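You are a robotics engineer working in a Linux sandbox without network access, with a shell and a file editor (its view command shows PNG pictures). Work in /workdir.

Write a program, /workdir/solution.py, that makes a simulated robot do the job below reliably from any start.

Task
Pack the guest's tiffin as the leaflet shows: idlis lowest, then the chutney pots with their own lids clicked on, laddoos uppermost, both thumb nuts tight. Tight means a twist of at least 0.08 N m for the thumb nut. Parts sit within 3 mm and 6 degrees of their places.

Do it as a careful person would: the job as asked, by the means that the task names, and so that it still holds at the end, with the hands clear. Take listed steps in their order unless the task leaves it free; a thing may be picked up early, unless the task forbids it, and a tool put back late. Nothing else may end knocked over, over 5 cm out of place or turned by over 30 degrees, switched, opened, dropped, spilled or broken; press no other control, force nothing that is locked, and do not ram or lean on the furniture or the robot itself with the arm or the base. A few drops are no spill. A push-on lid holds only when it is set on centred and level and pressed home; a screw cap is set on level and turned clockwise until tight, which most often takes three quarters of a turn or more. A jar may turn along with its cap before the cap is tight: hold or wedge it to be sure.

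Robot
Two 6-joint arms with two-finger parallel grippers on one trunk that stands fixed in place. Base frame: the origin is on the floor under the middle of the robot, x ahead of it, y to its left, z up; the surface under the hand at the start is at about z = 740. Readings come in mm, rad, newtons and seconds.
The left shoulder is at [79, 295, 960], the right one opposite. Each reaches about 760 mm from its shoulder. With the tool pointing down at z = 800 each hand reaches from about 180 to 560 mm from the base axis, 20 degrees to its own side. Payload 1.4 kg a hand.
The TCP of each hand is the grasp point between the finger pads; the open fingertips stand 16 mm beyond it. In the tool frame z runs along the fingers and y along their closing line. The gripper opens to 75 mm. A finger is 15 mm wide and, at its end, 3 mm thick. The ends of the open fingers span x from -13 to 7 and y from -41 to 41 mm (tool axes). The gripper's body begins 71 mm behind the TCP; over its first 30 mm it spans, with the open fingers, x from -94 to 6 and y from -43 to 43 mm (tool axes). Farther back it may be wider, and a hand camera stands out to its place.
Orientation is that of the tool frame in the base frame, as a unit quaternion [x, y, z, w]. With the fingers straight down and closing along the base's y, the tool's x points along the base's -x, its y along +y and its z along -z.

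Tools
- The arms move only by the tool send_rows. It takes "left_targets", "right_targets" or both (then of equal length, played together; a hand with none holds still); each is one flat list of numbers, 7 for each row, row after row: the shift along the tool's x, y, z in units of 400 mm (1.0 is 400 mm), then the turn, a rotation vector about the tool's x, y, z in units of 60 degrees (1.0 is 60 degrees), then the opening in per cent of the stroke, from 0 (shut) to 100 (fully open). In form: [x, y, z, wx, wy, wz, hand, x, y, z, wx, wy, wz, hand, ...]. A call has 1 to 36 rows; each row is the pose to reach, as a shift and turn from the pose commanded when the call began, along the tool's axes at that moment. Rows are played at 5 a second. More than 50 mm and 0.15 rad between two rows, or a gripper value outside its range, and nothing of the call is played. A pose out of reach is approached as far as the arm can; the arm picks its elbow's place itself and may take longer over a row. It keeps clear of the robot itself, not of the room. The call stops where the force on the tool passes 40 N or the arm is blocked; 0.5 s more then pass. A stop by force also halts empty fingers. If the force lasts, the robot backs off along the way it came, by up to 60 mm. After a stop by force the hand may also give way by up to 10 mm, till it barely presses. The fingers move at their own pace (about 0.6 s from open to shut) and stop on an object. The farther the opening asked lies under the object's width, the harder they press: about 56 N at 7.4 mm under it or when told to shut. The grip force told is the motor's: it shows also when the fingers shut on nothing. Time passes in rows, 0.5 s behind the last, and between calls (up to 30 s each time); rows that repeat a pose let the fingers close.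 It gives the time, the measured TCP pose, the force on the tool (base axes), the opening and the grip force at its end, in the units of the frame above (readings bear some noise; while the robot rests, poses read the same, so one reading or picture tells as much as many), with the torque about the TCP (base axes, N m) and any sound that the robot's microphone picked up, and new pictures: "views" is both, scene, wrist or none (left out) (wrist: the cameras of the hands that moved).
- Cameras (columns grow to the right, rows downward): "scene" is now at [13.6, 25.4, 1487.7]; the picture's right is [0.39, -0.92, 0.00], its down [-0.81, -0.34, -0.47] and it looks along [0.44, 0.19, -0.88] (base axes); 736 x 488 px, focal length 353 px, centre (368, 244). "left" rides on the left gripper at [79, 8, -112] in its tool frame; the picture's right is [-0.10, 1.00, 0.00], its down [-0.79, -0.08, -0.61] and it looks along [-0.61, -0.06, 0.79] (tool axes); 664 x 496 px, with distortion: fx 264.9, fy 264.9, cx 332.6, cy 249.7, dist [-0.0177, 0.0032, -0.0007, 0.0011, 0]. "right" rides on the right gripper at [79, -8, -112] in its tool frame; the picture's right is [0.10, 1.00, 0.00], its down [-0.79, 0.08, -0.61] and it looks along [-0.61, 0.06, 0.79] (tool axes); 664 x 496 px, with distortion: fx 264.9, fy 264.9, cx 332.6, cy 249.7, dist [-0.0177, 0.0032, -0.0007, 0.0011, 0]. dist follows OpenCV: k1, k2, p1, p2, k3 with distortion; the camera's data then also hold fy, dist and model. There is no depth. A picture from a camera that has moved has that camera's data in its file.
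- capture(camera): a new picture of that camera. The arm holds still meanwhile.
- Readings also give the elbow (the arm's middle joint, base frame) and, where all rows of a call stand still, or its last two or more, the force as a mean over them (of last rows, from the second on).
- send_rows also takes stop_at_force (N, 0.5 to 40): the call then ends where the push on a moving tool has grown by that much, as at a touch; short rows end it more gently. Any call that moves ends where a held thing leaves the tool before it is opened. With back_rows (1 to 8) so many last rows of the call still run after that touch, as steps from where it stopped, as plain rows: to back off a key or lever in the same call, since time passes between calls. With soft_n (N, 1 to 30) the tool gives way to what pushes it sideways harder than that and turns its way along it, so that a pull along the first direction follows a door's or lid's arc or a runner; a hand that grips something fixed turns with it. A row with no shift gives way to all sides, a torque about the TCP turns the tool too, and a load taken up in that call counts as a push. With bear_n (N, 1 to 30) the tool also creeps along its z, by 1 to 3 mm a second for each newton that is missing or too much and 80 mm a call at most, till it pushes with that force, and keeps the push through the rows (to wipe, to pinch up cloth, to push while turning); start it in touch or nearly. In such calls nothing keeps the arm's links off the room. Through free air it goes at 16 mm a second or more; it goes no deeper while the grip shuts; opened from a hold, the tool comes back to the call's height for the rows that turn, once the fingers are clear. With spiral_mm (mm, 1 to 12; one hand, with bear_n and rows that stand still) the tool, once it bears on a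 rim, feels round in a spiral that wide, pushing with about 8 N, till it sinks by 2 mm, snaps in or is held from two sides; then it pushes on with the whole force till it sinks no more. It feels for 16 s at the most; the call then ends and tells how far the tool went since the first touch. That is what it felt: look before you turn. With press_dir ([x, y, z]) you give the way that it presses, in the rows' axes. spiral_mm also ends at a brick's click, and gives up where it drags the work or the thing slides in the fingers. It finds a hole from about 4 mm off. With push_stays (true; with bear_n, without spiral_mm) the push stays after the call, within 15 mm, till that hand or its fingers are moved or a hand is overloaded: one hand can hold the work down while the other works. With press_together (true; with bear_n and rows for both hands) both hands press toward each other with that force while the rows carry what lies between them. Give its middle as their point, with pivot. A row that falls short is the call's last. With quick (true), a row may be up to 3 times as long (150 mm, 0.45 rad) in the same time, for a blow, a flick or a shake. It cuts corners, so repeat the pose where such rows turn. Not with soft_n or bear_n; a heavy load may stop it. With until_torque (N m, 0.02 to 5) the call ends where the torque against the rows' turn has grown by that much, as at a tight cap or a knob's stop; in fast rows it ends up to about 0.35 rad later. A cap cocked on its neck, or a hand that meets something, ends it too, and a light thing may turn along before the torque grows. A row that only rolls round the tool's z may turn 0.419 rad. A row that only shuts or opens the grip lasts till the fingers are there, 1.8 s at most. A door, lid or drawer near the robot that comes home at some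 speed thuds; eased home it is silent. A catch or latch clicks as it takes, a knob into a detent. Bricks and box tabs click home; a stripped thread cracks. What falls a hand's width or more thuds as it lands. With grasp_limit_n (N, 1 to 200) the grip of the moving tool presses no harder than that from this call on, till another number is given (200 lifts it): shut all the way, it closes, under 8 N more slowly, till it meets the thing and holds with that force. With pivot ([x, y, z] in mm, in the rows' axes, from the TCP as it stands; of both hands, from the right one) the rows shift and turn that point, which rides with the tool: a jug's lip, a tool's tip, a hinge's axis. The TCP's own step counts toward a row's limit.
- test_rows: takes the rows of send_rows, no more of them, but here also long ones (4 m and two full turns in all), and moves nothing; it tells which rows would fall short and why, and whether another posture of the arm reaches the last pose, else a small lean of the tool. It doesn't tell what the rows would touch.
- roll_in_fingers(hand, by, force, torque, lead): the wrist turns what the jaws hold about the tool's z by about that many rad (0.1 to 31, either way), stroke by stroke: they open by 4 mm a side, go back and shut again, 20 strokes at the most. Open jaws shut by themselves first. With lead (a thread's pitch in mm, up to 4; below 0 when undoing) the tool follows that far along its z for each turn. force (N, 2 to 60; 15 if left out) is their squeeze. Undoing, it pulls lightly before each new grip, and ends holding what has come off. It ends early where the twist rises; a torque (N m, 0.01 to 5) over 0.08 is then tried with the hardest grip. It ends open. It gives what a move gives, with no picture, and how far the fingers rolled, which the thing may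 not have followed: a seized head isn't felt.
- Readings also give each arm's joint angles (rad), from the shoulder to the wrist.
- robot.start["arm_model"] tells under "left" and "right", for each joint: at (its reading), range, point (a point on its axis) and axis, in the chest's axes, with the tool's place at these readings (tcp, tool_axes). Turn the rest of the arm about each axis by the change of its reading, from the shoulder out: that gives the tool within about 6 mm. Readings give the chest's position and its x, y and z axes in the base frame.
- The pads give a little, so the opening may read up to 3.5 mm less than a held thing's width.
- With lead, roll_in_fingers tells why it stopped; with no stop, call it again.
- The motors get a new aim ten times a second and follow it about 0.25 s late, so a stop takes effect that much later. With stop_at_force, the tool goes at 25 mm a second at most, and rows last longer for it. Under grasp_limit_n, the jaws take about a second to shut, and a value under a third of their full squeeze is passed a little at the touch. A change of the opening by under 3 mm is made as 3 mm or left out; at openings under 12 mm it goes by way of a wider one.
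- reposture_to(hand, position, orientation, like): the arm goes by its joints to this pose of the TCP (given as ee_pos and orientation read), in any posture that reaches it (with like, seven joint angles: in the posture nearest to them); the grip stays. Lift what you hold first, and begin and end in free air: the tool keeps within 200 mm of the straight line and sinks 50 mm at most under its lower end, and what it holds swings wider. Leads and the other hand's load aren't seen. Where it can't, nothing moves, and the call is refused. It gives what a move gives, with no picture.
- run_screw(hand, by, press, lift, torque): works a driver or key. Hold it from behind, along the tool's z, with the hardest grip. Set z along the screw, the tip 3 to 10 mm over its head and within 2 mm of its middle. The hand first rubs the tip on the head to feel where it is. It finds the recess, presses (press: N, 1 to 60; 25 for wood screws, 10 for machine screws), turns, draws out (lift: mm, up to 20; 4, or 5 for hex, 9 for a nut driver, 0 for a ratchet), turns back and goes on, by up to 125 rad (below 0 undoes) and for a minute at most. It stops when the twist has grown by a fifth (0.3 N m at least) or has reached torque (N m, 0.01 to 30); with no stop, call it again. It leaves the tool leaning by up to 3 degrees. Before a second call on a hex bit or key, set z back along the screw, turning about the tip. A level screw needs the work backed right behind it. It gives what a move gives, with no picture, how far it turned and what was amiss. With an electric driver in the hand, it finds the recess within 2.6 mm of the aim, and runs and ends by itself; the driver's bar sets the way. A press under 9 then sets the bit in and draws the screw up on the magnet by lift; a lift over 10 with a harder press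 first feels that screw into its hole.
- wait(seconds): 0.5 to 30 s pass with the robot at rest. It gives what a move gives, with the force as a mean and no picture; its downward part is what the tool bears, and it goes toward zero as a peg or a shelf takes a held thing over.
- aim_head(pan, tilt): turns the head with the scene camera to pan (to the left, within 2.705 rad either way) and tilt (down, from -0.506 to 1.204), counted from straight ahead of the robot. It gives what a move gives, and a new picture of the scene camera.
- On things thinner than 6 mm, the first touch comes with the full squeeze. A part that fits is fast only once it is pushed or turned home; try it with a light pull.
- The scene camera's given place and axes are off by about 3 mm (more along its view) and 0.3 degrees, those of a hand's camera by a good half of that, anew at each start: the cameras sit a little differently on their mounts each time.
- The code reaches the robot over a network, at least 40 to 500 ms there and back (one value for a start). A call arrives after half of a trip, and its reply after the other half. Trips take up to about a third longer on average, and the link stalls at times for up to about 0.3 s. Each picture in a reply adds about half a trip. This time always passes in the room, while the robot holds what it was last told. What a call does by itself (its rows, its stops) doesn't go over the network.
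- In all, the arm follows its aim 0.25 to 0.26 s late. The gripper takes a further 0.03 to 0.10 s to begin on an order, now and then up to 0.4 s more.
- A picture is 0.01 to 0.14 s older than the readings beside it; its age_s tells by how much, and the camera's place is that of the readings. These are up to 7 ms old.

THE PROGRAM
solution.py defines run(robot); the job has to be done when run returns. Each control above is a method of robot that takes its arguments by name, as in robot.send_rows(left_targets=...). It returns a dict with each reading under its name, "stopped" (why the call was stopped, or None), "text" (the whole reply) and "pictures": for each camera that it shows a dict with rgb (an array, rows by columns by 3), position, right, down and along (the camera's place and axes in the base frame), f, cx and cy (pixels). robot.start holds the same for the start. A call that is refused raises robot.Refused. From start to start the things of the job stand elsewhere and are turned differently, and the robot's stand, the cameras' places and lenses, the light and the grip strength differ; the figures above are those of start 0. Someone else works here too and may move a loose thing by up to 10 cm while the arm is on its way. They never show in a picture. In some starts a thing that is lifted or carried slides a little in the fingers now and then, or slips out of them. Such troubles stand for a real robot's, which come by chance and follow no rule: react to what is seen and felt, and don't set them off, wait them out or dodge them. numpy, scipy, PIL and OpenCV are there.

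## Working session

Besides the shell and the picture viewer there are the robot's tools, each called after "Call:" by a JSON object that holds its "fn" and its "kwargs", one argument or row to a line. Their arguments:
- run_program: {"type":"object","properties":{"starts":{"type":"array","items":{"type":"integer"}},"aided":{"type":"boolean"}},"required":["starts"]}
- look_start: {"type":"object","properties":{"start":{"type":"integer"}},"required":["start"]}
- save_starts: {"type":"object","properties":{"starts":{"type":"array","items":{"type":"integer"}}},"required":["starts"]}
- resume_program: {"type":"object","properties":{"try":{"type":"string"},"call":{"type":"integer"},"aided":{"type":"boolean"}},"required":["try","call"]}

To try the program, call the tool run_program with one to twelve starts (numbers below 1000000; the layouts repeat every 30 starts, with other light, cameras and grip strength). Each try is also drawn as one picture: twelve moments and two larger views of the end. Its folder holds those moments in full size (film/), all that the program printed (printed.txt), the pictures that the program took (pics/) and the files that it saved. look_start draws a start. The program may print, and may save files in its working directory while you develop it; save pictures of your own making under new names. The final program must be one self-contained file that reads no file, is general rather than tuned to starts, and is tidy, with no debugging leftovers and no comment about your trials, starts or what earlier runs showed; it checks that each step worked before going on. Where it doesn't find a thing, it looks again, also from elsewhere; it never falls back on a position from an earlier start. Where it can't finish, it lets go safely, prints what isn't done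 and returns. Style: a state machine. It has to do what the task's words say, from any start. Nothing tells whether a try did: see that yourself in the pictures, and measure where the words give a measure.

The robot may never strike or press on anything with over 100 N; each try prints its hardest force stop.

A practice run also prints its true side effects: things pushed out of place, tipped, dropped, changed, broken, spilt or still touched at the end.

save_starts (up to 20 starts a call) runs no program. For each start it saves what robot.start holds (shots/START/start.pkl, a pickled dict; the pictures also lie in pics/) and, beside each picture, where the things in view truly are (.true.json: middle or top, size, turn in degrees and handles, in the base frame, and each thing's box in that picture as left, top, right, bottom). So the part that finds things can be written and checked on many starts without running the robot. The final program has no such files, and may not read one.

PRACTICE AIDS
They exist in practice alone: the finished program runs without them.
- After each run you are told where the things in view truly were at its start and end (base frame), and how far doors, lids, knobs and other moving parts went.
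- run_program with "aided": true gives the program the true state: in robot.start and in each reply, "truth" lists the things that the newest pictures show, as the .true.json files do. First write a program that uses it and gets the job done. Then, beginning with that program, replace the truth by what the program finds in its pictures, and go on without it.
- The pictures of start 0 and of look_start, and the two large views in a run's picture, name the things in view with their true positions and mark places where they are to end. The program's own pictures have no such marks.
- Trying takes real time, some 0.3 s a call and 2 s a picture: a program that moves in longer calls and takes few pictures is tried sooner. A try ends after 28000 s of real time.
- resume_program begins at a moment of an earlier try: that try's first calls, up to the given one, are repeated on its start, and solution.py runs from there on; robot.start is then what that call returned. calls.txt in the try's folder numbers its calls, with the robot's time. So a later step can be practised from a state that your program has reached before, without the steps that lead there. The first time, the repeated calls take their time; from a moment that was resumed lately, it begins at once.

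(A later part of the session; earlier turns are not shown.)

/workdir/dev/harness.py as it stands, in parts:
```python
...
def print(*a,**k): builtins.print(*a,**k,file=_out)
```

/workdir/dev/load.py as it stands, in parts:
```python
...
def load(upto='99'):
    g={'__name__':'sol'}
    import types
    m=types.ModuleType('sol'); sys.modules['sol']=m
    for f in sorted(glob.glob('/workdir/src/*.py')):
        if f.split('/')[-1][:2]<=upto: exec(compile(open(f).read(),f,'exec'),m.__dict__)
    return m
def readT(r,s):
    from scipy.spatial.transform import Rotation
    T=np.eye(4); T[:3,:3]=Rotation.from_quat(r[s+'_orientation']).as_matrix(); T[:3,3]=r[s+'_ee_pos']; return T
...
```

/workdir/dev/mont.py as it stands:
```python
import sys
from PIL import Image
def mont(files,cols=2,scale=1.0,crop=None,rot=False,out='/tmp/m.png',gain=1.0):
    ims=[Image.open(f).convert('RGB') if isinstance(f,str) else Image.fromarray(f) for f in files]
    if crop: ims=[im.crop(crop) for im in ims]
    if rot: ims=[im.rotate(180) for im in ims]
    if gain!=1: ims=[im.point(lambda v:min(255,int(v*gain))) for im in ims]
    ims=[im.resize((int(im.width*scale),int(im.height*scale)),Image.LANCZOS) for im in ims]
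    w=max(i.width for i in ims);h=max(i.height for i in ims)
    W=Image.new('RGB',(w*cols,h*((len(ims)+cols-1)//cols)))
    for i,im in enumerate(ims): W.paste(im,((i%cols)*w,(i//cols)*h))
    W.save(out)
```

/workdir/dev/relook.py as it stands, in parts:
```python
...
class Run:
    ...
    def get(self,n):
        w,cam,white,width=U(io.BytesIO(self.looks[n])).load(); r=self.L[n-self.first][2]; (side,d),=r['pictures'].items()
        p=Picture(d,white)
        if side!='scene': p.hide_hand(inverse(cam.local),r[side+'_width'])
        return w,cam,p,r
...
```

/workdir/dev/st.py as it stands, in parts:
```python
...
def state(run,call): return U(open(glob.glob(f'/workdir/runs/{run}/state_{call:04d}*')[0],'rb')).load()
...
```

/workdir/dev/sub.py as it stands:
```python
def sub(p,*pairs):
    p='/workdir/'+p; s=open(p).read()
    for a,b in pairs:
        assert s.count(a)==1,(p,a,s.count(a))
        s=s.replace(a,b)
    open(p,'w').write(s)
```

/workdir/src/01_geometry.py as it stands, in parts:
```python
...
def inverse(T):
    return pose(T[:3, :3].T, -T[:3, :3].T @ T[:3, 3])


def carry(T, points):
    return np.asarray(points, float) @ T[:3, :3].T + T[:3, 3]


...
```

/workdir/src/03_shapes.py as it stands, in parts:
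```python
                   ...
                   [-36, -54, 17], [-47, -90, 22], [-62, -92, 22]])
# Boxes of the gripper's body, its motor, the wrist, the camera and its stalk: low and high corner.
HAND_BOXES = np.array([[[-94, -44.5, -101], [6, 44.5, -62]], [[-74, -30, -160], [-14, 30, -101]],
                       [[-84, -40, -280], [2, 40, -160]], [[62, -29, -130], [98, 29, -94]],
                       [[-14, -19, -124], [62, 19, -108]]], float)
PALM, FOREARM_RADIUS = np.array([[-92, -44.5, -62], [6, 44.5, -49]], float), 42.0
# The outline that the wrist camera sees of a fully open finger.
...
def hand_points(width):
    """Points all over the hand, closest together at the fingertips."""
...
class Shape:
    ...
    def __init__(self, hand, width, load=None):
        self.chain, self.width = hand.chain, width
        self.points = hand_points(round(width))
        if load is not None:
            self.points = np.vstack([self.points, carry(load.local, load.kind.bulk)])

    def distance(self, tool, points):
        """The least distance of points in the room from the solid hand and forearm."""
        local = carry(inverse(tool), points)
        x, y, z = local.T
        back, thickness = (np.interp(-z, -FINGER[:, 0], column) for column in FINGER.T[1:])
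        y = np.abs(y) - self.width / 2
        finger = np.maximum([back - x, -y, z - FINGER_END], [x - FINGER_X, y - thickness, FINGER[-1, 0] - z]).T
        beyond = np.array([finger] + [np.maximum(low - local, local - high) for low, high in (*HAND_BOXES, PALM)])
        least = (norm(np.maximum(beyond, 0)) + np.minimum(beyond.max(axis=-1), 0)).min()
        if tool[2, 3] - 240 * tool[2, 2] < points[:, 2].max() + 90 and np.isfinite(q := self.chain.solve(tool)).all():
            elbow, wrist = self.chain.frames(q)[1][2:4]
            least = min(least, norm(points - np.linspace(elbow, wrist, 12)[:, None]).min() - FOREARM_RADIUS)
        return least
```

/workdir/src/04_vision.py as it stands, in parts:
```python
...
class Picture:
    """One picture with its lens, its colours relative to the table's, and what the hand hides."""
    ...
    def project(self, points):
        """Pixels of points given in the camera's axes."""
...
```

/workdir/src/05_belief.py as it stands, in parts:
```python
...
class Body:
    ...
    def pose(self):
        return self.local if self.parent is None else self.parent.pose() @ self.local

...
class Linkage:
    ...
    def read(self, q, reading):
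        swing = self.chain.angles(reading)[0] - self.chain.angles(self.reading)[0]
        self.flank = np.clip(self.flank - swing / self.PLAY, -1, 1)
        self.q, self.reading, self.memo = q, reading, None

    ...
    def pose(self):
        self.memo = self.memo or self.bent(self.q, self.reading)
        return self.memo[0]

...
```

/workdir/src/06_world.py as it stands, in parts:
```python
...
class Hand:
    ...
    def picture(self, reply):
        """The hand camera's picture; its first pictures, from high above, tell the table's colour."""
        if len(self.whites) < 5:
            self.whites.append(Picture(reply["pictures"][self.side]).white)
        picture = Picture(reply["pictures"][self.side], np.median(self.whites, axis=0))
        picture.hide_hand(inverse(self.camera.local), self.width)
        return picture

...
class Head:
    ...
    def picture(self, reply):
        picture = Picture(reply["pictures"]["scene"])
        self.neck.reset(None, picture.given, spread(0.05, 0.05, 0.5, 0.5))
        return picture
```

```bash
cd /workdir && cat src/10_job.py dev/hooks.py dev/harness.py dev/x4.py dev/dry30.py dev/mk.sh
```

```text
# ------------------------------------------------------------------ the job

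IDLI_RING, POT_RING, LADDOO_RING = 26.0, 23.0, 26.5
NUT_SEAT = PLATE_TOP + 2 * TIN_PITCH + LID_SEAT + KNOB_TOP + STRIP_TOP
PATIENCE = 8    # setbacks that one step may take


@dataclass(eq=False)
class Step:
    """One picture of the leaflet: a part goes to `place`, in the axes of the part that `base` brought."""
    kind: Kind
    base: "Step" = None
    place: np.ndarray = None
    thing: Thing = None
    done: bool = False
    setbacks: int = 0

    def target(self):
        return self.place if self.base is None else self.base.thing.pose() @ self.place

    def errors(self):
        """How far the part lies beside and above its place, and how far it leans."""
        off = self.thing.local[:3, 3] - self.place[:3, 3]
        return norm(off[:2]), off[2], tilt_of(self.thing.local)


def leaflet():
    steps = [frame := Step(FRAME)]

    def add(kind, base, z, radius=0.0, degrees=0):
        steps.append(Step(kind, base, pose(np.eye(3), radius * heading(degrees * DEG) + z * UP)))
        return steps[-1]

    tin = add(TIN, frame, PLATE_TOP)
    for degrees in (210, 330, 90):
        add(IDLI, tin, TIN_FLOOR, IDLI_RING, degrees)
    tin = add(TIN, frame, PLATE_TOP + TIN_PITCH)
    pots = [add(kind, tin, TIN_FLOOR, POT_RING, degrees) for kind, degrees in zip(POTS, (90, 270))]
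    for kind, pot in zip(CAPS, pots):
        add(kind, pot, CAP_SEAT)
    tin = add(TIN, frame, PLATE_TOP + 2 * TIN_PITCH)
    for degrees in (45, 135, 225, 315):
        add(LADDOO, tin, TIN_FLOOR, LADDOO_RING, degrees)
    add(LID, frame, PLATE_TOP + 2 * TIN_PITCH + LID_SEAT)
    add(HANDLE, frame, NUT_SEAT - STRIP_TOP)
    for degrees in (0, 180):
        add(NUT, frame, ROD_TOP - NUT_SINKS, ROD_X, degrees)
    return steps


@dataclass
class Move:
    """Bringing one thing to a step's place, or else to a spot on the table."""
    arm: Worker
    thing: Thing
    grasp: np.ndarray
    spot: np.ndarray = None


HEAD_VIEWS = ((0.55, 0.95), (-0.15, 1.0))
# x, y, yaw and pitch (degrees) from which each hand looks over its side of the table.
OVERVIEWS = {"left": ((400, 330, 0, 12), (380, 420, 25, 16), (330, 300, 75, 8), (330, 250, -80, 8), (400, 60, -35, 24)),
             "right": ((400, -200, 10, 12), (340, -260, -70, 8), (330, -200, 95, 8), (400, -20, 35, 24), (300, -80, 20, 0))}


class Job:
    """The state machine.  Each state is a method that does its work and returns the next state.

    survey -> choose -> fetch -> put_in -> check -> choose ... -> tighten -> finish
    choose may also lead to search, to drag, or by fetch to set_aside; a setback leads to recover.
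    """

    def __init__(self, robot):
        self.robot, self.world = robot, World()
        self.arms = [Worker(robot, self.world, side) for side in SIDES]
        self.head = Head(self.world)
        self.steps = leaflet()
        self.loose_nuts = [step for step in self.steps if step.kind is NUT]
        self.arm = self.move = None

    @property
    def step(self):
        return next((step for step in self.steps if not step.done), next(iter(self.loose_nuts), None))

    def run(self):
        state = self.survey
        while state is not None:
            state = self.attempt(state)

    def attempt(self, state):
        try:
            return state()
        except (Setback, self.robot.Refused) as setback:
            print("Setback:", setback)
            self.step.setbacks += 1
            return self.recover if self.step.setbacks < PATIENCE + 3 else self.finish

    def use(self, arm):
        """Gets the other hand out of the way."""
        for self.arm in self.arms:
            if self.arm is not arm:
                self.arm.park()
        self.arm = arm
        return arm

    def look_from_head(self, least=SURE):
        self.use(None)
        for pan, tilt in HEAD_VIEWS:
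            picture = self.head.picture(self.robot.aim_head(pan=pan, tilt=tilt))
            self.world.follow(picture, self.head.camera)
            self.world.discover(picture, self.head.camera, self.world.unaccounted(), least)
            yield picture

    def look_from_hand(self, arm, least=SURE):
        for x, y, yaw, pitch in OVERVIEWS[arm.side]:
            view = pose(tool_axes(yaw * DEG, pitch * DEG), [x, y, 960])
            if Clutter(self.world).gap_at(view, arm.shape()) > 10:
                self.use(arm).go(view)
                yield arm.look(least)

    def supply(self):
        """The things that could serve the present step."""
        if self.step.thing in self.world.things:
            return [self.step.thing]
        used = [step.thing for step in self.steps if step.done]
        spare = [thing for thing in self.world.of_kind(self.step.kind) if thing not in used]
        return [thing for thing in spare if not thing.loose] or [thing for thing in spare if not thing.doubted]

    def plan(self, things, place, spot=None):
        """Picks the best hand, thing and grasp for filling a place; tells whether there is any."""
        plans = [(*plan_transfer(arm, self.world, thing, place), arm, thing) for thing in things for arm in self.arms]
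        cost, grasp, arm, thing = min(plans, key=lambda plan: plan[0] + 0.5 * plan[2].parked)
        self.move = None if grasp is None else Move(arm, thing, grasp, spot)
        return self.move is not None

    def put_aside(self, thing):
        """Plans to bring a thing to a free spot, in reach of both hands if it can be."""
        for hands in (self.arms, self.arms[:1], self.arms[1:]):
            for spot in plan_aside(self.world, hands, thing, self.steps[0].place):
                if self.plan([thing], spot, spot):
                    return self.fetch
        cost, tool, spot, arm = min(((*plan_drag(arm, self.world, thing), arm) for arm in self.arms), key=lambda plan: plan[0])
        if tool is None:
            thing.failed_grasps.clear()
            raise Setback("neither hand can take the %s" % thing.kind.name)
        self.move = Move(arm, thing, tool, spot)
        return self.drag

    # -------------------------------------------------------------- states

    def survey(self):
        """Finds the parts and the room, and calibrates both hands against them."""
        for arm in self.arms:
            arm.find_fingers(Picture(self.robot.start["pictures"][arm.side]))
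        for picture in self.look_from_head():
            self.world.room.take_in(picture, self.head.camera.pose())
        self.world.room.work_out(self.world.things)
        for arm in self.arms[::-1]:
            list(self.look_from_hand(arm))
        self.world.room.work_out(self.world.things)
        return self.search if self.world.unaccounted() else self.choose

    def search(self):
        """Looks again, and from elsewhere, for what is missing."""
        for least in (SURE, TRUSTED):
            for _ in itertools.chain(self.look_from_head(least), *(self.look_from_hand(arm, least) for arm in self.arms)):
                if not self.world.unaccounted():
                    return self.choose
            if self.supply():
                return self.choose
        raise Setback("the %s is nowhere to be seen" % self.step.kind.name)

    def choose(self):
        """Plans the next move."""
        step, self.move = self.step, None
        if step is None or step.setbacks >= PATIENCE:
            return self.finish
        if step.done:
            return self.tighten
        if not self.supply():
            return self.search
        if step.kind is FRAME:
            step.thing = self.supply()[0]
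            step.place, in_the_way = plan_stand(self.world, self.arms, step.thing)
            if in_the_way:
                return self.put_aside(in_the_way[0])
            if np.allclose(step.place, step.thing.pose()):
                step.done = True
                return self.choose
        return self.fetch if self.plan(self.supply(), step.target()) else self.put_aside(self.supply()[0])

    def drag(self):
        move = self.move
        self.use(move.arm).drag(move.thing, move.grasp, move.spot[:3, 3] - move.thing.pose()[:3, 3])
        return self.choose

    def fetch(self):
        move = self.move
        move.thing.failed_grasps.append((move.arm, move.thing.pose() @ move.grasp))
        self.use(move.arm).pick(move.thing, move.grasp)
        move.thing.failed_grasps.clear()
        return self.put_in if move.spot is None else self.set_aside

    def set_aside(self):
        self.arm.set_down(None, lambda: self.move.spot)
        self.arm.look()
        return self.choose

    def put_in(self):
        step, arm = self.step, self.arm
        base = step.base and step.base.thing
        if step.kind in HOLES_AT:
            arm.thread(base, step.target)
        elif step.kind in CAPS:
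            arm.snap_on(base, step.target)
        elif step.kind is NUT:
            arm.start_nut(base, step.target)
        else:
            arm.set_down(base, step.target)
        step.thing = self.move.thing
        return self.check

    def check(self):
        """Looks whether the part rests at its place; if not, it is taken up again."""
        step, arm = self.step, self.arm
        seen = [step.thing in arm.look(), arm.inspect(step.thing)]
        if step.base is not None:
            aside, above, lean = step.errors()
            if step.kind in CAPS:
                step.base.thing.local = shifted(step.base.thing.local, (step.thing.local[:3, 3] - step.place[:3, 3]) * [1, 1, 0])
                step.thing.local = step.place
            elif not any(seen) and step.kind is not HANDLE:
                self.world.lose(step.thing)
                raise Setback("the %s is not where it was put" % step.kind.name)
            elif any(seen) and (aside > 3 + step.setbacks or above > 3 + step.setbacks or (step.kind.skin is None and lean > 4 * DEG)):
                raise Setback("the %s does not sit right" % step.kind.name)
            step.thing.seat(step.place, step.kind in (*HOLES_AT, *CAPS, NUT))
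        step.done = True
        return self.choose

    def tighten(self):
        step = self.step
        seat = step.target()[:3, 3] + (NUT_SEAT - step.place[2, 3]) * UP
        stroke, arm = max(((plan_stroke(arm, Clutter(self.world, [step.thing]), seat), arm) for arm in self.arms),
                          key=lambda plan: len(plan[0]))
        if len(stroke) < 3:
            raise Setback("neither hand has room to turn the nut")
        self.use(arm).screw(step.thing, NUT_SEAT, stroke)
        self.loose_nuts.remove(step)
        return self.choose

    def recover(self):
        """Gets the hand free, and finds out how things stand."""
        arm = self.arm
        if arm is None:
            return self.choose
        if arm.load is not None and arm.grips(arm.load.kind):
            arm.rise()
            arm.watch(3.0)
            spots = plan_aside(self.world, [arm], arm.load, self.steps[0].place)
            self.move = Move(arm, arm.load, None, spots[self.step.setbacks % len(spots)])
            return self.set_aside
        if arm.load is not None:
            self.world.lose(arm.load)
            arm.load = None
        arm.set_fingers(arm.width + 5 if arm.opening < arm.width - 1 else arm.opening)
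        arm.rise()
        arm.look()
        for tin in [step.thing for step in self.steps if step.kind is TIN and step.done][-1:]:
            if self.world.missing:
                arm.inspect(tin)
        return self.search if self.world.unaccounted() else self.choose

    def finish(self):
        """Lets go of everything, clears the hands away and tells what is not done."""
        for arm in self.arms:
            try:
                if arm.load is not None and arm.grips(arm.load.kind):
                    arm.lower_and_open()
                arm.park()
            except (Setback, self.robot.Refused) as setback:
                print("Setback:", setback)
        for step in self.steps:
            if not step.done:
                print("Not done: putting in the", step.kind.name)
        for _ in self.loose_nuts:
            print("Not done: tightening a thumb nut")


def run(robot):
    Job(robot).run()
# ---- dev hooks: overlays on each look, truth comparisons, saved states
DEV=dict(robot=None,job=None,tag=''); T0=time.time()
def layout(robot):
    f=[t for t in robot.start.get('truth',[]) if t['name']=='tiffin frame']
    return {(457,213):0,(467,232):2,(468,173):7,(491,67):21,(460,140):14,(474,154):20,(534,-5):28}.get(tuple(round(v) for v in f[0]['centre'][:2])) if f else None
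def skip(job,*kinds):
    job.steps[:]=[s for s in job.steps if s.kind not in kinds]
_follow=World.follow
LOOKS={}
def follow(self,picture,camera,*a,**k):
    import io
    room,self.room=self.room,None; b=io.BytesIO(); _P(b).dump((self,camera,picture.white,DEV.get('width'))); self.room=room; LOOKS[DEV['robot'].n]=b.getvalue()
    f=_follow(self,picture,camera,*a,**k); DEV['last']=(picture,camera,f); return f
World.follow=follow
def cmp(th):
    c=carry(th.pose(),[0,0,th.kind.height/2]); T=[t for t in DEV['robot'].truth if NAMES.get(t['name']) is th.kind]
    if not T: return ''
    t=min(T,key=lambda t:norm(c-t['centre']))
    return '' if norm(c-t['centre'])>30 else ' | truth %s yaw %d tilt %d z %s'%(np.array(t['centre']),t['yaw'],t['tilt'],t['foot_top_z'])
_look=Arm.look
def look(self,*a,**k):
    before=self.load.local if self.load else None; DEV['width']=self.width
    f=_look(self,*a,**k); p,cam,_=DEV['last']; n=self.robot.n
    overlay(p,cam,self.world.things,'o_%04d_%s.jpg'%(n,DEV['tag']),f)
    job=DEV['job']; th=self.load or (job.move.thing if job.move else None); o=''
    if th:
        o=' %s %s %s'%(th.kind.name,'%.2f/%.2f'%(f[th].support,f[th].seen) if th in f else 'UNSEEN',show(th.pose()))+cmp(th)
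        if self.load: t=twist_between(before,th.local); o+=' inhand '+str(np.r_[t[:3]/DEG,t[3:]].round(1))
    d=[t.kind.name for t in self.world.things if t.doubted and t.loose]
    print('  #%d look %d%s'%(n,len(f),o),*(['doubted',d] if d else []))
    return f
Arm.look=look
_settle=Arm.settle
def settle(self,goal,marks,*a,**k):
    m=self.miss(goal,marks); n=self.robot.n; r=_settle(self,goal,marks,*a,**k); print('    settle %.1f -> %.1f (%d)'%(m,r,self.robot.n-n)); return r
Arm.settle=settle
_sf=Arm.set_fingers
def set_fingers(self,opening,*a,**k):
    r=_sf(self,opening,*a,**k); print('    #%d fingers %.1f -> %.1f  F %.1f'%(self.robot.n,opening,self.width,r[self.side+'_grip_force'])); return r
Arm.set_fingers=set_fingers
_errors=Step.errors
def errors(self):
    print('   RESULT',self.kind.name,show(self.thing.local),'off',twist_between(self.place,self.thing.local)[3:].round(1)); return _errors(self)
Step.errors=errors
def dev_run(robot,job,state,stop=lambda job,name:False):
    DEV.update(robot=robot,job=job)
    try:
        while state is not None:
            name=state.__name__; st=job.step; k=job.steps.index(st) if st else 99; DEV['tag']='%d%s'%(k,name); t0=time.process_time()
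            if stop(job,name): break
            if name in ('choose',): save_state(robot,job,DEV['tag'])
            print('#%d == %s step %d %s'%(robot.n,name,k,st and st.kind.name))
            state=job.attempt(state)
            if name=='choose' and job.move and state in (job.fetch,job.drag): m=job.move; print('   plan',m.arm.side,m.thing.kind.name,show(m.thing.pose()),'pitch %.0f'%(pitch_of(m.grasp)/DEG),'to',show(m.spot if m.spot is not None else job.step.target()),'%.1fs'%(time.process_time()-t0))
    except Exception:
        print(traceback.format_exc())
    finally:
        robot.save(); pickle.dump(LOOKS,open('looks.pkl','wb')); print('END clock',robot.log[-1][2].get('clock'),'cpu %.0f'%time.process_time(),'real %.0f'%(time.time()-T0))
def resume(robot,path):
    robot=Logged(robot); job=load_state(robot,path)
    return robot,job
def run(robot):
    robot=Logged(robot); job=Job(robot); dev_run(robot,job,job.survey)
# ---- dev harness: logging, overlays, saved states
import pickle, copyreg, glob, os, time, traceback
np.set_printoptions(precision=2, suppress=True, linewidth=170)
NAMES={'tiffin frame':FRAME,'tiffin tin':TIN,'tiffin lid':LID,'tiffin handle':HANDLE,'small idli':IDLI,'laddoo':LADDOO,'thumb nut':NUT,'green chutney pot':POTS[0],'red chutney pot':POTS[1],'green pot lid':CAPS[0],'red pot lid':CAPS[1]}
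class Logged:
    def __init__(self, robot):
        self._r=robot; self.start=robot.start; self.Refused=robot.Refused; self.log=[('start',{},robot.start)]; self.n=0; self.truth=robot.start.get('truth',[])
    def __getattr__(self, name):
        f=getattr(self._r,name)
        def call(**kw):
            self.n+=1
            r=f(**kw); self.log.append((name,kw,dict(r,pictures={k:dict(p,rgb=cv2.imencode('.png',p['rgb'])[1].tobytes()) for k,p in r.get('pictures',{}).items()})))
            if r.get('pictures') and 'truth' in r: self.truth=r['truth']
            if r.get('stopped'): print('   #%d STOP'%self.n,r['stopped'])
            for line in r['text'].split('\n'):
                if 'sound' in line or 'heard' in line or 'out of reach' in line: print('   #%d'%self.n,line)
            return r
        return call
    def save(self):
        for n,k,r in self.log:
            for p in r.get('pictures',{}).values():
                if isinstance(p['rgb'],np.ndarray): p['rgb']=cv2.imencode('.png',p['rgb'])[1].tobytes()
        pickle.dump(self.log,open('log.pkl','wb'))
def overlay(p,cam,things,name,found={},scale=2):
    im=cv2.resize(np.clip(p.rgb*130/np.percentile(p.rgb,70),0,255).astype(np.uint8),None,fx=scale,fy=scale,interpolation=cv2.INTER_CUBIC)
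    for t in things:
        Z=t.seen_from(cam)[0]
        if Z[2,3]<40: continue
        P,uv,n=contour(p,t.kind,Z); uv=uv[p.shows(uv)]
        if t.kind is FRAME: uv=np.vstack([uv,p.project(carry(Z,both_ends(arc(ROD_X,ROD_TOP,2.2,spacing=1.5))[:,:3]))])
        for a in uv: cv2.circle(im,tuple(((a+.5)*scale*16).astype(int)-8),10,(255,255,0) if t in found else (255,0,0),-1,cv2.LINE_AA,4)
    cv2.imwrite(name,im[:,:,::-1],[cv2.IMWRITE_JPEG_QUALITY,90])
def show(T):
    return '%s yaw %.1f tilt %.1f'%(np.round(T[:3,3],1),yaw_of(T)/DEG,tilt_of(T)/DEG)
class _P(pickle.Pickler):
    def persistent_id(self,o):
        if isinstance(o,Kind): return ('kind',o.name)
        if isinstance(o,Logged): return ('robot',)
        if isinstance(o,type) and globals().get(o.__name__) is o and o.__module__==World.__module__: return ('class',o.__name__)
def save_state(robot,state,tag):
    with open('state_%04d_%s.pkl'%(robot.n,tag),'wb') as f: _P(f).dump(state)
def load_state(robot,path):
    class U(pickle.Unpickler):
        def persistent_load(self,k):
            return robot if k[0]=='robot' else globals()[k[1]] if k[0]=='class' else {q.name:q for q in KINDS}[k[1]]
    robot.n=int(os.path.basename(path).split('_')[1])
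    return U(open(path,'rb')).load()

import builtins
_out=open('out.txt','w',buffering=1)
def print(*a,**k): builtins.print(*a,**k,file=_out)
def find_state(robot):
    clock=robot.start['clock']; tcp=np.array(robot.start['left_ee_pos']); best=[]
    for run,call in RESUME:
        r=pickle.load(open(f'/workdir/runs/{run}/log.pkl','rb'))
        try: first=int(open(f'/workdir/runs/{run}/first.txt').read())
        except OSError: first=0
        r=r[call-first][2]; best.append((abs(r['clock']-clock)/3+norm(tcp-r['left_ee_pos'])+norm(np.array(robot.start['right_ee_pos'])-r['right_ee_pos']),run,call))
    _,run,call=min(best); open('first.txt','w').write(str(call))
    return resume(robot,glob.glob(f'/workdir/runs/{run}/state_{call:04d}*')[0])
RESUME=[('021_start7',25),('021_start0',25)]
def run(robot):
    robot,job=find_state(robot); DEV.update(robot=robot,job=job)
    try:
        for arm in job.arms:
            job.use(arm); sw=(-25 if arm.side=='left' else 25)*DEG
            def at(r): return pose(tool_axes(sw,10*DEG),arm.chain.base*[1,1,0]+r*heading(sw)+1000*UP)
            rs=np.arange(300,600,0.5); b=arm.chain.solve(np.array([at(r) for r in rs]))[:,2]-0.24
            def P(bend): return at(rs[np.nanargmin(abs(b-bend))])
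            arm.go(P(1.3)); arm.look()
            def visit(bend,rows,pics):
                s=arm.command; arm.play([blend(s,P(bend),(k+1)/rows) for k in range(rows)],views='wrist')
                for k in range(pics): arm.play([arm.command],views='wrist')
                print(robot.n,arm.side,bend)
            visit(1.3,2,1)
            for bend in (1.1,0.9,0.75,0.6,0.5,0.4,0.3,0.2): visit(bend,3,2)
            visit(0.9,3,4); visit(0.3,3,4); visit(0.9,20,2); visit(0.3,20,2); visit(0.6,3,3); visit(1.3,3,3)
    except Exception: print(traceback.format_exc())
    robot.save()
# plan the whole job from truth for the given layouts
import sys,time; sys.path.insert(0,'/workdir/dev')
from load import *; import load as LD; sol=LD.load(); from sol import *
from truth import things
NAMES={'tiffin frame':FRAME,'tiffin tin':TIN,'tiffin lid':LID,'tiffin handle':HANDLE,'small idli':IDLI,'laddoo':LADDOO,'thumb nut':NUT,'green chutney pot':POTS[0],'red chutney pot':POTS[1],'green pot lid':CAPS[0],'red pot lid':CAPS[1]}
SHORT={'frame':'F','tin':'T','idli':'i','laddoo':'d','lid':'L','handle':'H','thumb nut':'n','green pot':'gp','red pot':'rp','green pot lid':'gc','red pot lid':'rc'}
class R: pass
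def made(s,off=0):
    r=R(); r.start=pickle.load(open(f'/workdir/shots/{s}/start.pkl','rb')); job=Job(r); w=job.world
    for t in things(s):
        k=NAMES.get(t['name']); th=next((m for m in w.missing if m.kind is k),None)
        if th: w.missing.remove(th); w.things.append(th); th.local=pose(rot_z(t['yaw']*DEG),[*t['centre'][:2],k.floor])
    p=job.head.picture(r.start); w.discover(p,job.head.camera,w.missing,0.6) if w.missing else 0
    w.room.take_in(p,job.head.camera.pose()); w.room.bare|=~plan_view(p,job.head.camera.pose(),745)[1]&(PLAN[...,0]>200)&(PLAN[...,0]<640)&(PLAN[...,1]<640); w.room.work_out(w.things)
    for a in job.arms: a.linkage.errors=a.linkage.errors.copy(); a.linkage.errors[3]=off*DEG
    return job
def dry(job):
    o=[]; t0=time.time()
    for n in range(45):
        st=job.step
        if st is None: break
        if not st.done and not job.supply(): o.append('(no %s)'%SHORT[st.kind.name]); job.steps.remove(st); job.steps[:]=[s for s in job.steps if s.base is not st]; job.loose_nuts[:]=[s for s in job.loose_nuts if s is not st]; continue
        try: s=job.choose()
        except Setback as e: o.append('SETBACK %s'%e); break
        m=job.move
        if s==job.tighten:
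            seat=st.target()[:3,3]+(NUT_SEAT-st.place[2,3])*UP
            o.append('s%d'%max(len(plan_stroke(a,Clutter(job.world,[st.thing]),seat)) for a in job.arms)); job.loose_nuts.remove(st); continue
        if s==job.drag: o.append('DRAG-'+SHORT[m.thing.kind.name]); m.thing.local=m.spot; continue
        if s!=job.fetch: continue
        T=m.spot if m.spot is not None else st.target()
        c=plan_transfer(m.arm,job.world,m.thing,T)[0]
        o.append('%s%s:%s%.0f/%.0f'%('*' if m.spot is not None else '',SHORT[m.thing.kind.name],m.arm.side[0],pitch_of(m.grasp)/DEG,c)+('@%d,%d,%d'%(*T[:2,3],round(yaw_of(T)/DEG)) if m.thing.kind is FRAME else ''))
        if m.spot is not None or st.base is None: m.thing.local=T
        else: m.thing.parent=st.base.thing; m.thing.local=st.place
        if m.spot is None: st.thing=m.thing; st.done=True
    return ' '.join(o)+' %.0fs'%(time.time()-t0)
if __name__=='__main__':
    for a in sys.argv[1:]:
        s,*off=a.split(':'); print(a,dry(made(int(s),float(off[0]) if off else 0)),flush=True)
#!/bin/bash
# mk.sh extra...: solution.py = src modules + harness + hooks + extra
cd /workdir; cat src/*.py dev/harness.py dev/hooks.py "$@" > solution.py; python3 -m py_compile solution.py
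```

```bash
cd /workdir && export OMP_NUM_THREADS=1 && cat dev/load.py dev/st.py dev/body1.py dev/mo.py && ls runs/021_start0 | head -30 && ls runs/021_start0/film
```

```text
import glob,pickle,sys
import numpy as np
np.set_printoptions(precision=2,suppress=True,linewidth=170)
def load(upto='99'):
    g={'__name__':'sol'}
    import types
    m=types.ModuleType('sol'); sys.modules['sol']=m
    for f in sorted(glob.glob('/workdir/src/*.py')):
        if f.split('/')[-1][:2]<=upto: exec(compile(open(f).read(),f,'exec'),m.__dict__)
    return m
def readT(r,s):
    from scipy.spatial.transform import Rotation
    T=np.eye(4); T[:3,:3]=Rotation.from_quat(r[s+'_orientation']).as_matrix(); T[:3,3]=r[s+'_ee_pos']; return T
def log(run):
    import cv2
    L=pickle.load(open(f'/workdir/runs/{run}/log.pkl','rb'))
    for n,k,r in L:
        for p in r.get('pictures',{}).values():
            if isinstance(p['rgb'],bytes): p['rgb']=cv2.imdecode(np.frombuffer(p['rgb'],np.uint8),1)
    return L
import sys,time,io,pickle,glob; sys.path.insert(0,'/workdir/dev')
from relook import *
def state(run,call): return U(open(glob.glob(f'/workdir/runs/{run}/state_{call:04d}*')[0],'rb')).load()
def show(T): return '%s yaw %.0f tilt %.0f'%(np.round(T[:3,3],1),yaw_of(T)/DEG,tilt_of(T)/DEG)
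import sys,re,pickle; sys.path.insert(0,'/workdir/dev')
from load import *; import load as LD; sol=LD.load('07'); from sol import *
st=pickle.load(open('/workdir/shots/0/start.pkl','rb')); c=Chain(st,'left')
D=[]
for side,y,yaw,pitch,z,t in pickle.load(open('/workdir/runs/017_start0/probe.pkl','rb')):
    m=re.search(r"\(row (\d+): the arm would meet the robot's body; short by ([\d.]+)",t)
    if not m: continue
    x=320-10*(int(m[1])-3)+float(m[2]); T=pose(tool_axes(yaw,pitch*DEG),[x,y,z]); P=carry(T,hand_points(45)); q=c.solve(T); _,pts,_=c.frames(q)
    D.append((T,pts))
    print(y,'yaw %4.0f p%2d x %3.0f'%(yaw/DEG,pitch,x),'hand min x %3.0f at z %3.0f'%(P[:,0].min(),P[P[:,0].argmin(),2]),'mygap %3.0f'%np.maximum(P[:,0]-150,P[:,2]-925).min(),'mid',carry(T,[-44,0,-60]).round(),'wrist',pts[4].round())
pickle.dump(D,open('/tmp/body.pkl','wb'))
import sys,glob; sys.path.insert(0,'/workdir/dev')
from mont import mont
run=sys.argv[1]; fs=[glob.glob(f'/workdir/runs/{run}/o_{int(n):04d}*.jpg')[0] for n in sys.argv[2:] if n.isdigit()]
kw=dict(cols=2,scale=0.65,crop=(0,0,1328,720))
for a in sys.argv[2:]:
    if '=' in a: k,v=a.split('='); kw[k]=eval(v)
mont(fs,**kw)
calls.txt
film
film.png
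log.pkl
looks.pkl
o_0006_0survey.jpg
o_0008_0survey.jpg
o_0010_0survey.jpg
o_0012_0survey.jpg
o_0014_0survey.jpg
o_0017_0survey.jpg
o_0019_0survey.jpg
o_0021_0survey.jpg
o_0023_0survey.jpg
o_0025_0survey.jpg
o_0029_0fetch.jpg
o_0031_0fetch.jpg
o_0040_0fetch.jpg
o_0042_0set_aside.jpg
o_0044_0set_aside.jpg
o_0049_0set_aside.jpg
o_0053_0fetch.jpg
o_0055_0fetch.jpg
o_0060_0fetch.jpg
o_0062_0set_aside.jpg
o_0064_0set_aside.jpg
o_0069_0set_aside.jpg
o_0073_0fetch.jpg
o_0075_0fetch.jpg
o_0081_0fetch.jpg
00_0s.png
01_103s.png
02_334s.png
03_633s.png
04_852s.png
05_1086s.png
06_1313s.png
07_1399s.png
08_1553s.png
09_1629s.png
10_1860s.png
11_2002s.png
```

```bash
cd /workdir && export OMP_NUM_THREADS=1 && cat > /tmp/stalk.py <<'EOF'
import sys; sys.path.insert(0,'/workdir/dev')
from load import *; import load as LD; sol=LD.load(); from sol import *
ims=[]
for s in (0,3,5,8,11,14):
    st=pickle.load(open(f'/workdir/shots/{s}/start.pkl','rb'))
    p=Picture(st['pictures']['scene']); T=readT(st,'left'); Z=inverse(p.given)@T
    c=p.project(carry(Z,[30,0,-112])).astype(int); S=5
    x0,y0=max(c[0]-55,0),max(c[1]-55,0)
    im=cv2.resize(np.clip(p.rgb[y0:y0+110,x0:x0+110]*1.6,0,255).astype(np.uint8),(110*S,110*S),interpolation=cv2.INTER_CUBIC)
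    for low,high in HAND_BOXES[3:]:
        for a in itertools.product(*zip(low,high)):
            uv=(p.project(carry(Z,a))-[x0,y0]+.5)*S
            cv2.circle(im,tuple(uv.astype(int)),2,(255,0,0),-1)
    ims.append(im)
cv2.imwrite('/tmp/m.png',np.vstack([np.hstack(ims[:3]),np.hstack(ims[3:])])[:,:,::-1])
EOF
python3 /tmp/stalk.py
```

```text
(no output)
```

View /tmp/m.png

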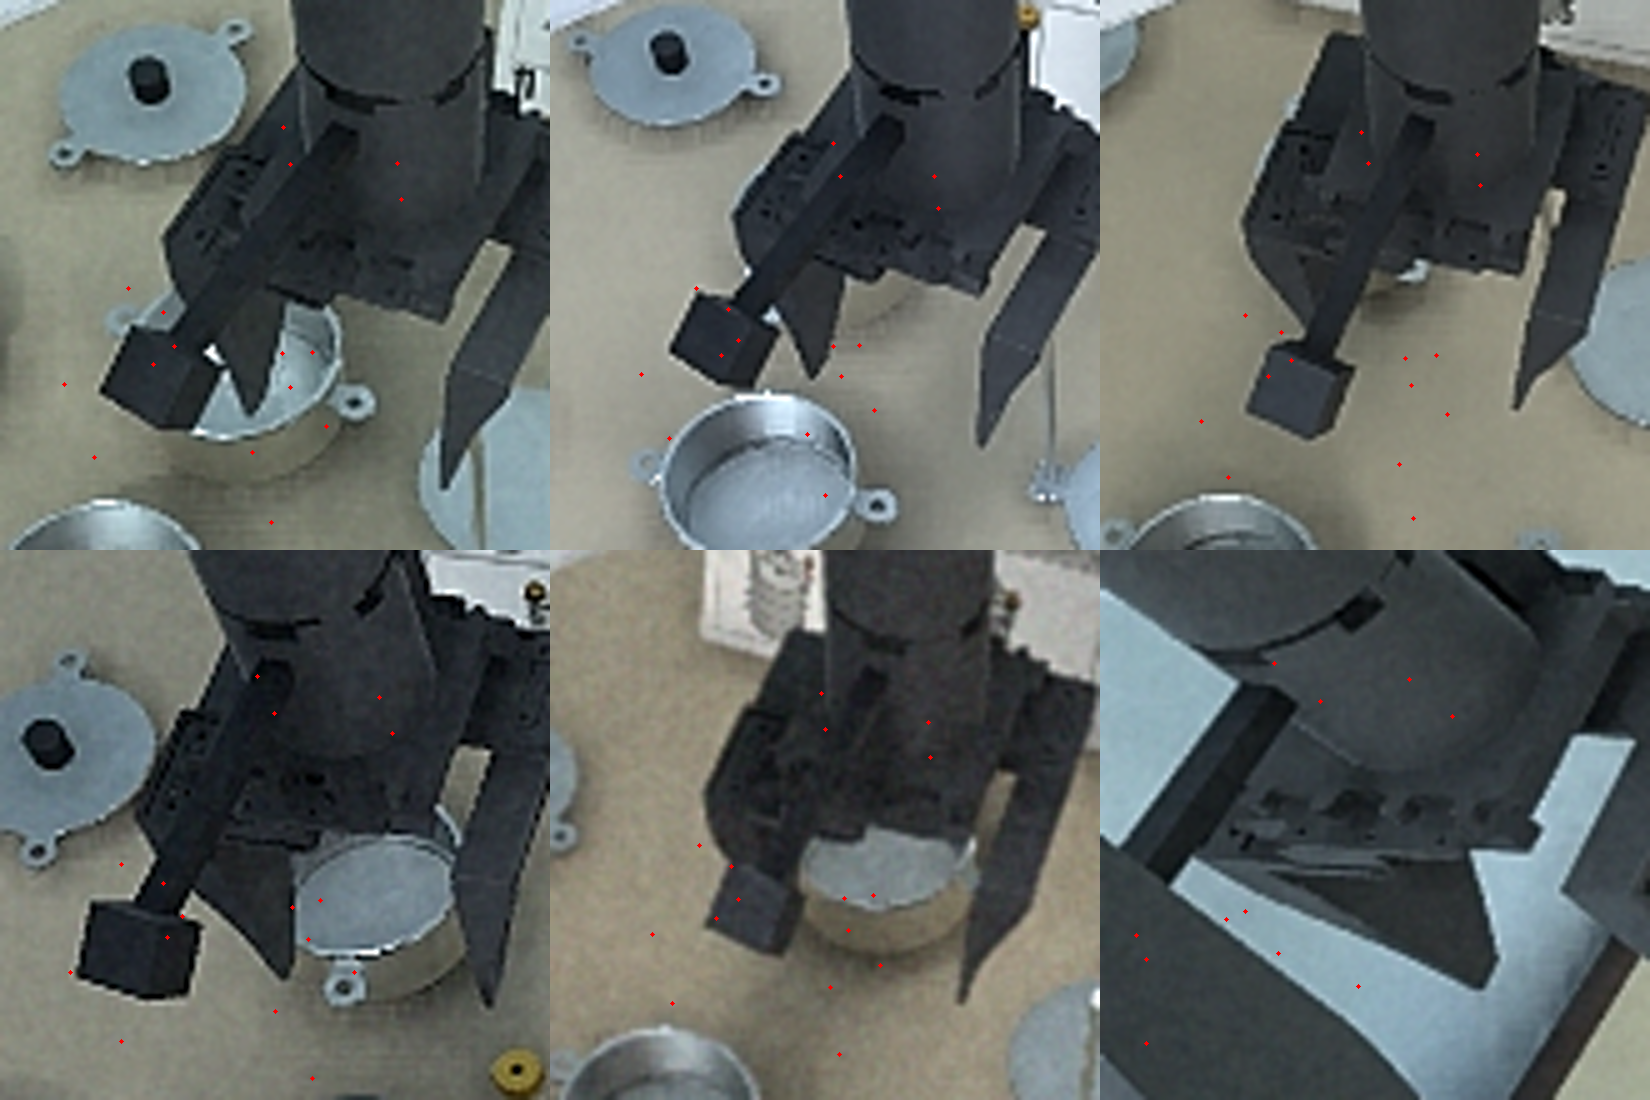

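```bash
cd /workdir && export OMP_NUM_THREADS=1 && cat > /tmp/stalk.py <<'EOF'
import sys; sys.path.insert(0,'/workdir/dev')
from st import *
ims=[]
BOX=np.array([[[69,-5,-139],[103,22,-104]],[[-16,2,-131],[72,14,-117]],[[-94,-44.5,-101],[6,44.5,-49]],[[-74,-30,-160],[-14,30,-101]]])
for s in (0,7,20,21):
    job=state(f'021_start{s}',25)
    st=pickle.load(open(f'/workdir/runs/021_start{s}/log.pkl','rb'))[0][2]
    st['pictures']['scene']['rgb']=cv2.imdecode(np.frombuffer(st['pictures']['scene']['rgb'],np.uint8),1)
    p=job.head.picture(st); a=job.arms[0]; a.read(st); T=a.pose(); Z=inverse(job.head.camera.pose())@T
    c=p.project(carry(Z,[10,0,-100])).astype(int); S=6
    x0,y0=max(c[0]-60,0),max(c[1]-55,0)
    im=cv2.resize(np.clip(p.rgb[y0:y0+110,x0:x0+120]*2,0,255).astype(np.uint8),(120*S,110*S),interpolation=cv2.INTER_CUBIC)
    for (low,high),col in zip(BOX,((255,0,0),(255,255,0),(0,255,0),(0,255,255))):
        C=list(itertools.product(*zip(low,high)))
        for a,b in itertools.combinations(C,2):
            if sum(np.array(a)!=b)==1:
                uv=((p.project(carry(Z,[a,b]))-[x0,y0]+.5)*S).astype(int)
                cv2.line(im,tuple(uv[0]),tuple(uv[1]),col,1)
    ims.append(im)
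cv2.imwrite('/tmp/m.png',np.vstack([np.hstack(ims[:2]),np.hstack(ims[2:])])[:,:,::-1])
EOF
python3 /tmp/stalk.py
```

```text
(no output)
```

View /tmp/m.png

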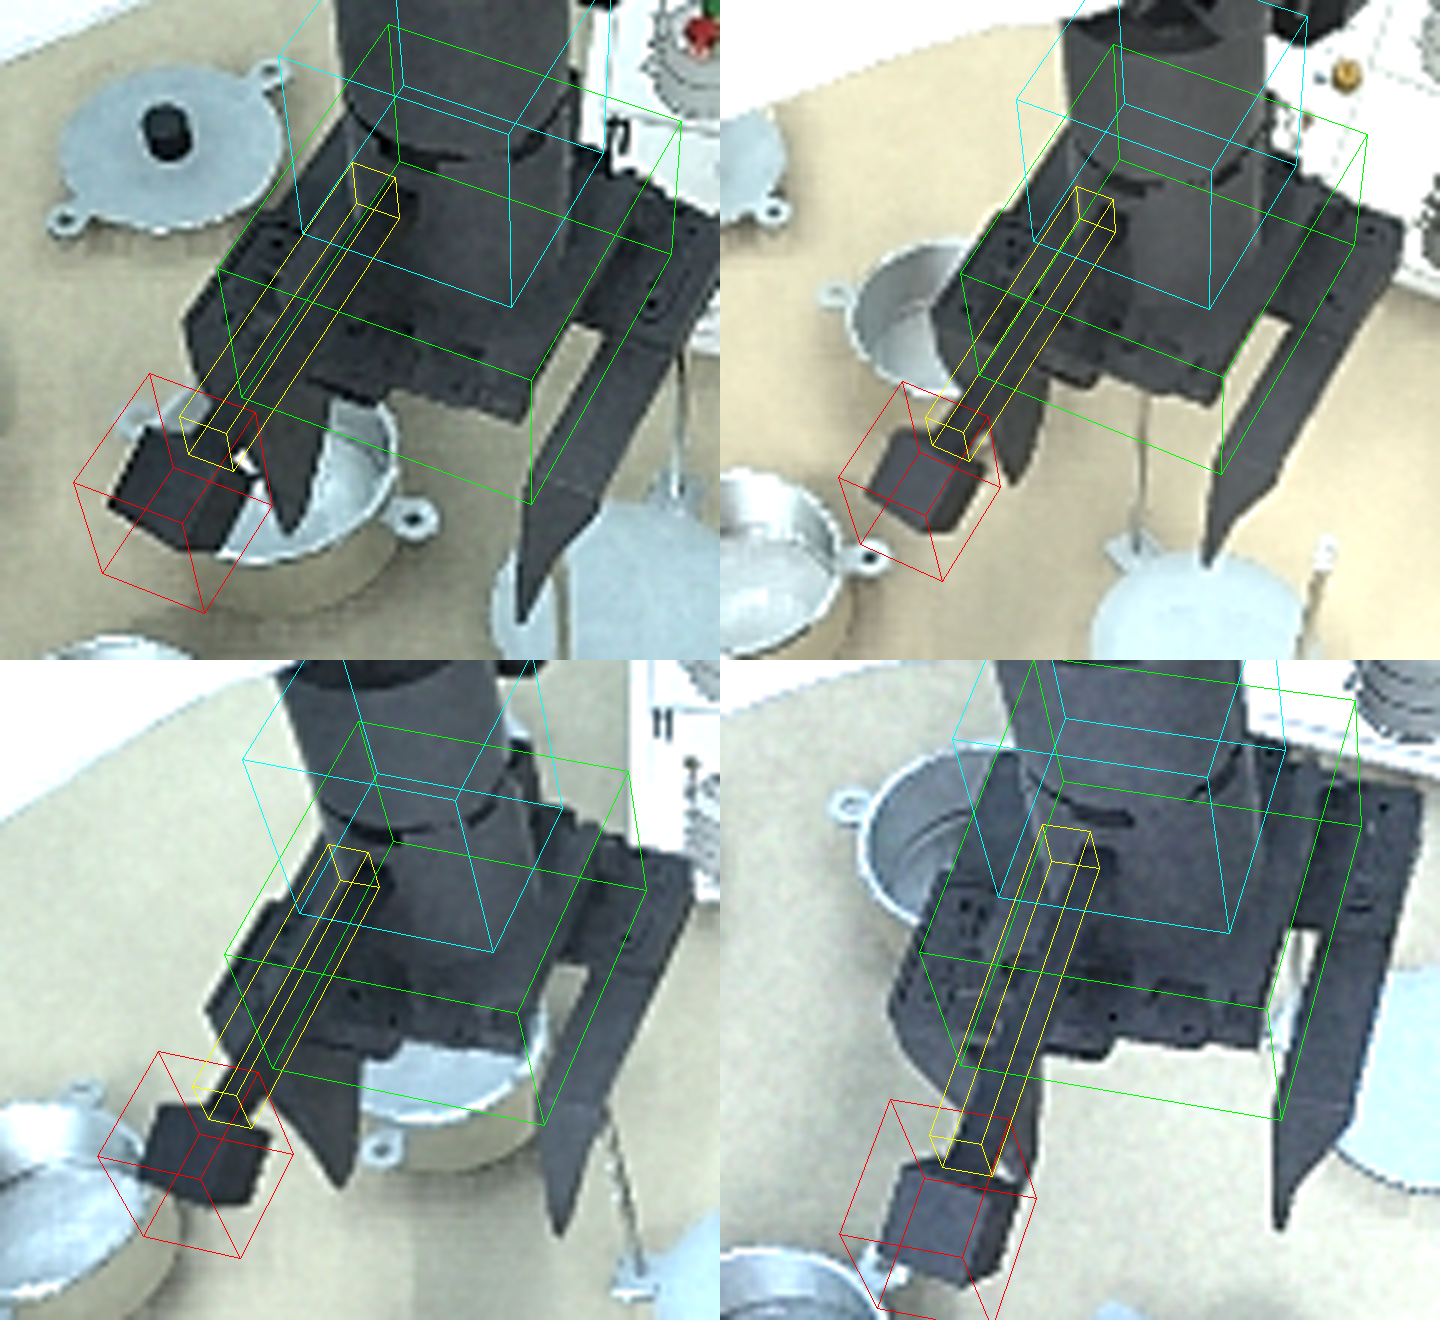

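```bash
cd /workdir && export OMP_NUM_THREADS=1 && cat dev/sub.py && python3 - <<'EOF'
import sys; sys.path.insert(0,'dev')
from sub import sub
sub('src/03_shapes.py',
("""# Boxes of the gripper's body, its motor, the wrist, the camera and its stalk: low and high corner.
HAND_BOXES = np.array([[[-94, -44.5, -101], [6, 44.5, -62]], [[-74, -30, -160], [-14, 30, -101]],
                       [[-84, -40, -280], [2, 40, -160]], [[62, -29, -130], [98, 29, -94]],
                       [[-14, -19, -124], [62, 19, -108]]], float)
""","""# Boxes of the left gripper's body, its motor, the wrist, the camera and its stalk: low and high corner.
HAND_BOXES = np.array([[[-94, -44.5, -101], [6, 44.5, -62]], [[-74, -30, -160], [-14, 30, -101]],
                       [[-84, -40, -280], [2, 40, -160]], [[68, -7, -139], [103, 23, -101]],
                       [[-14, 0, -132], [68, 15, -115]]], float)
"""),
("""        self.chain, self.width = hand.chain, width
        self.points = hand_points(round(width))
""","""        self.chain, self.width = hand.chain, width
        self.mirror = np.array([1, 1 if hand.side == "left" else -1, 1])
        self.points = hand_points(round(width)) * self.mirror
"""),
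("local = carry(inverse(tool), points)\n","local = carry(inverse(tool), points) * self.mirror\n"))
EOF
grep -h -A1 "fingers 0.0" runs/021_start*/out.txt | grep fingers | awk '{print $5}' | sort -n | uniq -c | head -20; python3 - <<'EOF'
import json,glob
for t in json.load(open(glob.glob('/workdir/shots/0/pics/*scene.true.json')[0])) if False else []: pass
f=glob.glob('/workdir/shots/0/**/*scene*true.json',recursive=True); d=json.load(open(f[0])); d=d if isinstance(d,list) else d.get('things',d)
for t in d: print({k:v for k,v in t.items() if k!='box'})
EOF
```

```text
def sub(p,*pairs):
    p='/workdir/'+p; s=open(p).read()
    for a,b in pairs:
        assert s.count(a)==1,(p,a,s.count(a))
        s=s.replace(a,b)
    open(p,'w').write(s)
      1 2.9
      1 3.9
      1 4.0
      1 4.2
      2 5.3
      1 5.4
      1 5.5
      1 13.0
      1 13.2
      1 23.1
      1 35.1
      4 37.8
      2 38.0
      2 38.1
      1 38.2
      1 38.9
      1 39.0
      1 39.3
      1 40.3
{'name': 'tiffin frame', 'centre': [457.0, 213.0, 823.0], 'size': [150.0, 110.0, 166.0], 'yaw': -178.0, 'tilt': 0, 'foot_top_z': [740.0, 905.0]}
{'name': 'tiffin tin', 'centre': [296.0, 358.0, 763.0], 'size': [147.0, 105.0, 46.0], 'yaw': -86.0, 'tilt': 0, 'foot_top_z': [740.0, 786.0]}
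{'name': 'tiffin tin', 'centre': [390.0, 548.0, 763.0], 'size': [147.0, 105.0, 46.0], 'yaw': 75.0, 'tilt': 0, 'foot_top_z': [740.0, 786.0]}
{'name': 'tiffin tin', 'centre': [445.0, 365.0, 763.0], 'size': [147.0, 105.0, 46.0], 'yaw': -90.0, 'tilt': 0, 'foot_top_z': [740.0, 786.0]}
{'name': 'tiffin lid', 'centre': [611.0, 510.0, 752.0], 'size': [147.0, 105.0, 25.0], 'yaw': 160.0, 'tilt': 0, 'foot_top_z': [740.0, 765.0]}
{'name': 'tiffin handle', 'centre': [317.0, 153.0, 761.0], 'size': [150.0, 22.0, 43.0], 'yaw': -98.0, 'tilt': 0, 'foot_top_z': [740.0, 783.0]}
{'name': 'small idli', 'centre': [516.0, -49.0, 754.0], 'size': [40.0, 40.0, 20.0], 'yaw': -89.0, 'tilt': 0, 'foot_top_z': [744.0, 764.0]}
{'name': 'small idli', 'centre': [518.0, -129.0, 754.0], 'size': [40.0, 40.0, 20.0], 'yaw': -89.0, 'tilt': 0, 'foot_top_z': [744.0, 764.0]}
{'name': 'small idli', 'centre': [520.0, -209.0, 754.0], 'size': [40.0, 40.0, 20.0], 'yaw': -89.0, 'tilt': 0, 'foot_top_z': [744.0, 764.0]}
{'name': 'laddoo', 'centre': [440.0, -33.0, 759.0], 'size': [33.0, 33.0, 31.0], 'yaw': -89.0, 'tilt': 0, 'foot_top_z': [744.0, 775.0]}
{'name': 'laddoo', 'centre': [441.0, -98.0, 759.0], 'size': [33.0, 33.0, 31.0], 'yaw': -89.0, 'tilt': 0, 'foot_top_z': [744.0, 775.0]}
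{'name': 'laddoo', 'centre': [443.0, -163.0, 759.0], 'size': [33.0, 33.0, 31.0], 'yaw': -89.0, 'tilt': 0, 'foot_top_z': [744.0, 775.0]}
{'name': 'laddoo', 'centre': [445.0, -228.0, 759.0], 'size': [33.0, 33.0, 31.0], 'yaw': -89.0, 'tilt': 0, 'foot_top_z': [744.0, 775.0]}
{'name': 'green chutney pot', 'centre': [292.0, -209.0, 754.0], 'size': [36.0, 36.0, 28.0], 'yaw': 111.0, 'tilt': 0, 'foot_top_z': [740.0, 768.0]}
{'name': 'red chutney pot', 'centre': [284.0, -137.0, 754.0], 'size': [36.0, 36.0, 28.0], 'yaw': -10.0, 'tilt': 0, 'foot_top_z': [740.0, 768.0]}
{'name': 'thumb nut', 'centre': [356.0, -89.0, 746.0], 'size': [24.0, 24.0, 12.0], 'yaw': 149.0, 'tilt': 0, 'foot_top_z': [740.0, 752.0]}
```

View /workdir/start0/pics/000_scene.png

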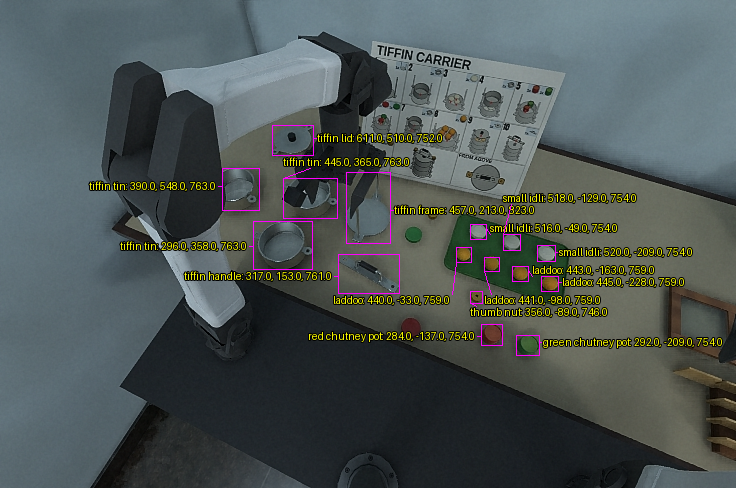

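```bash
cd /workdir && ls *.png /tmp/*.png 2>/dev/null | head -30; ls; grep -c . runs/021_start0/calls.txt
```

```text
/tmp/m.png
/tmp/m2.png
/tmp/p.png
__pycache__
dev
pics
runs
shots
solution.py
src
start0
771
```

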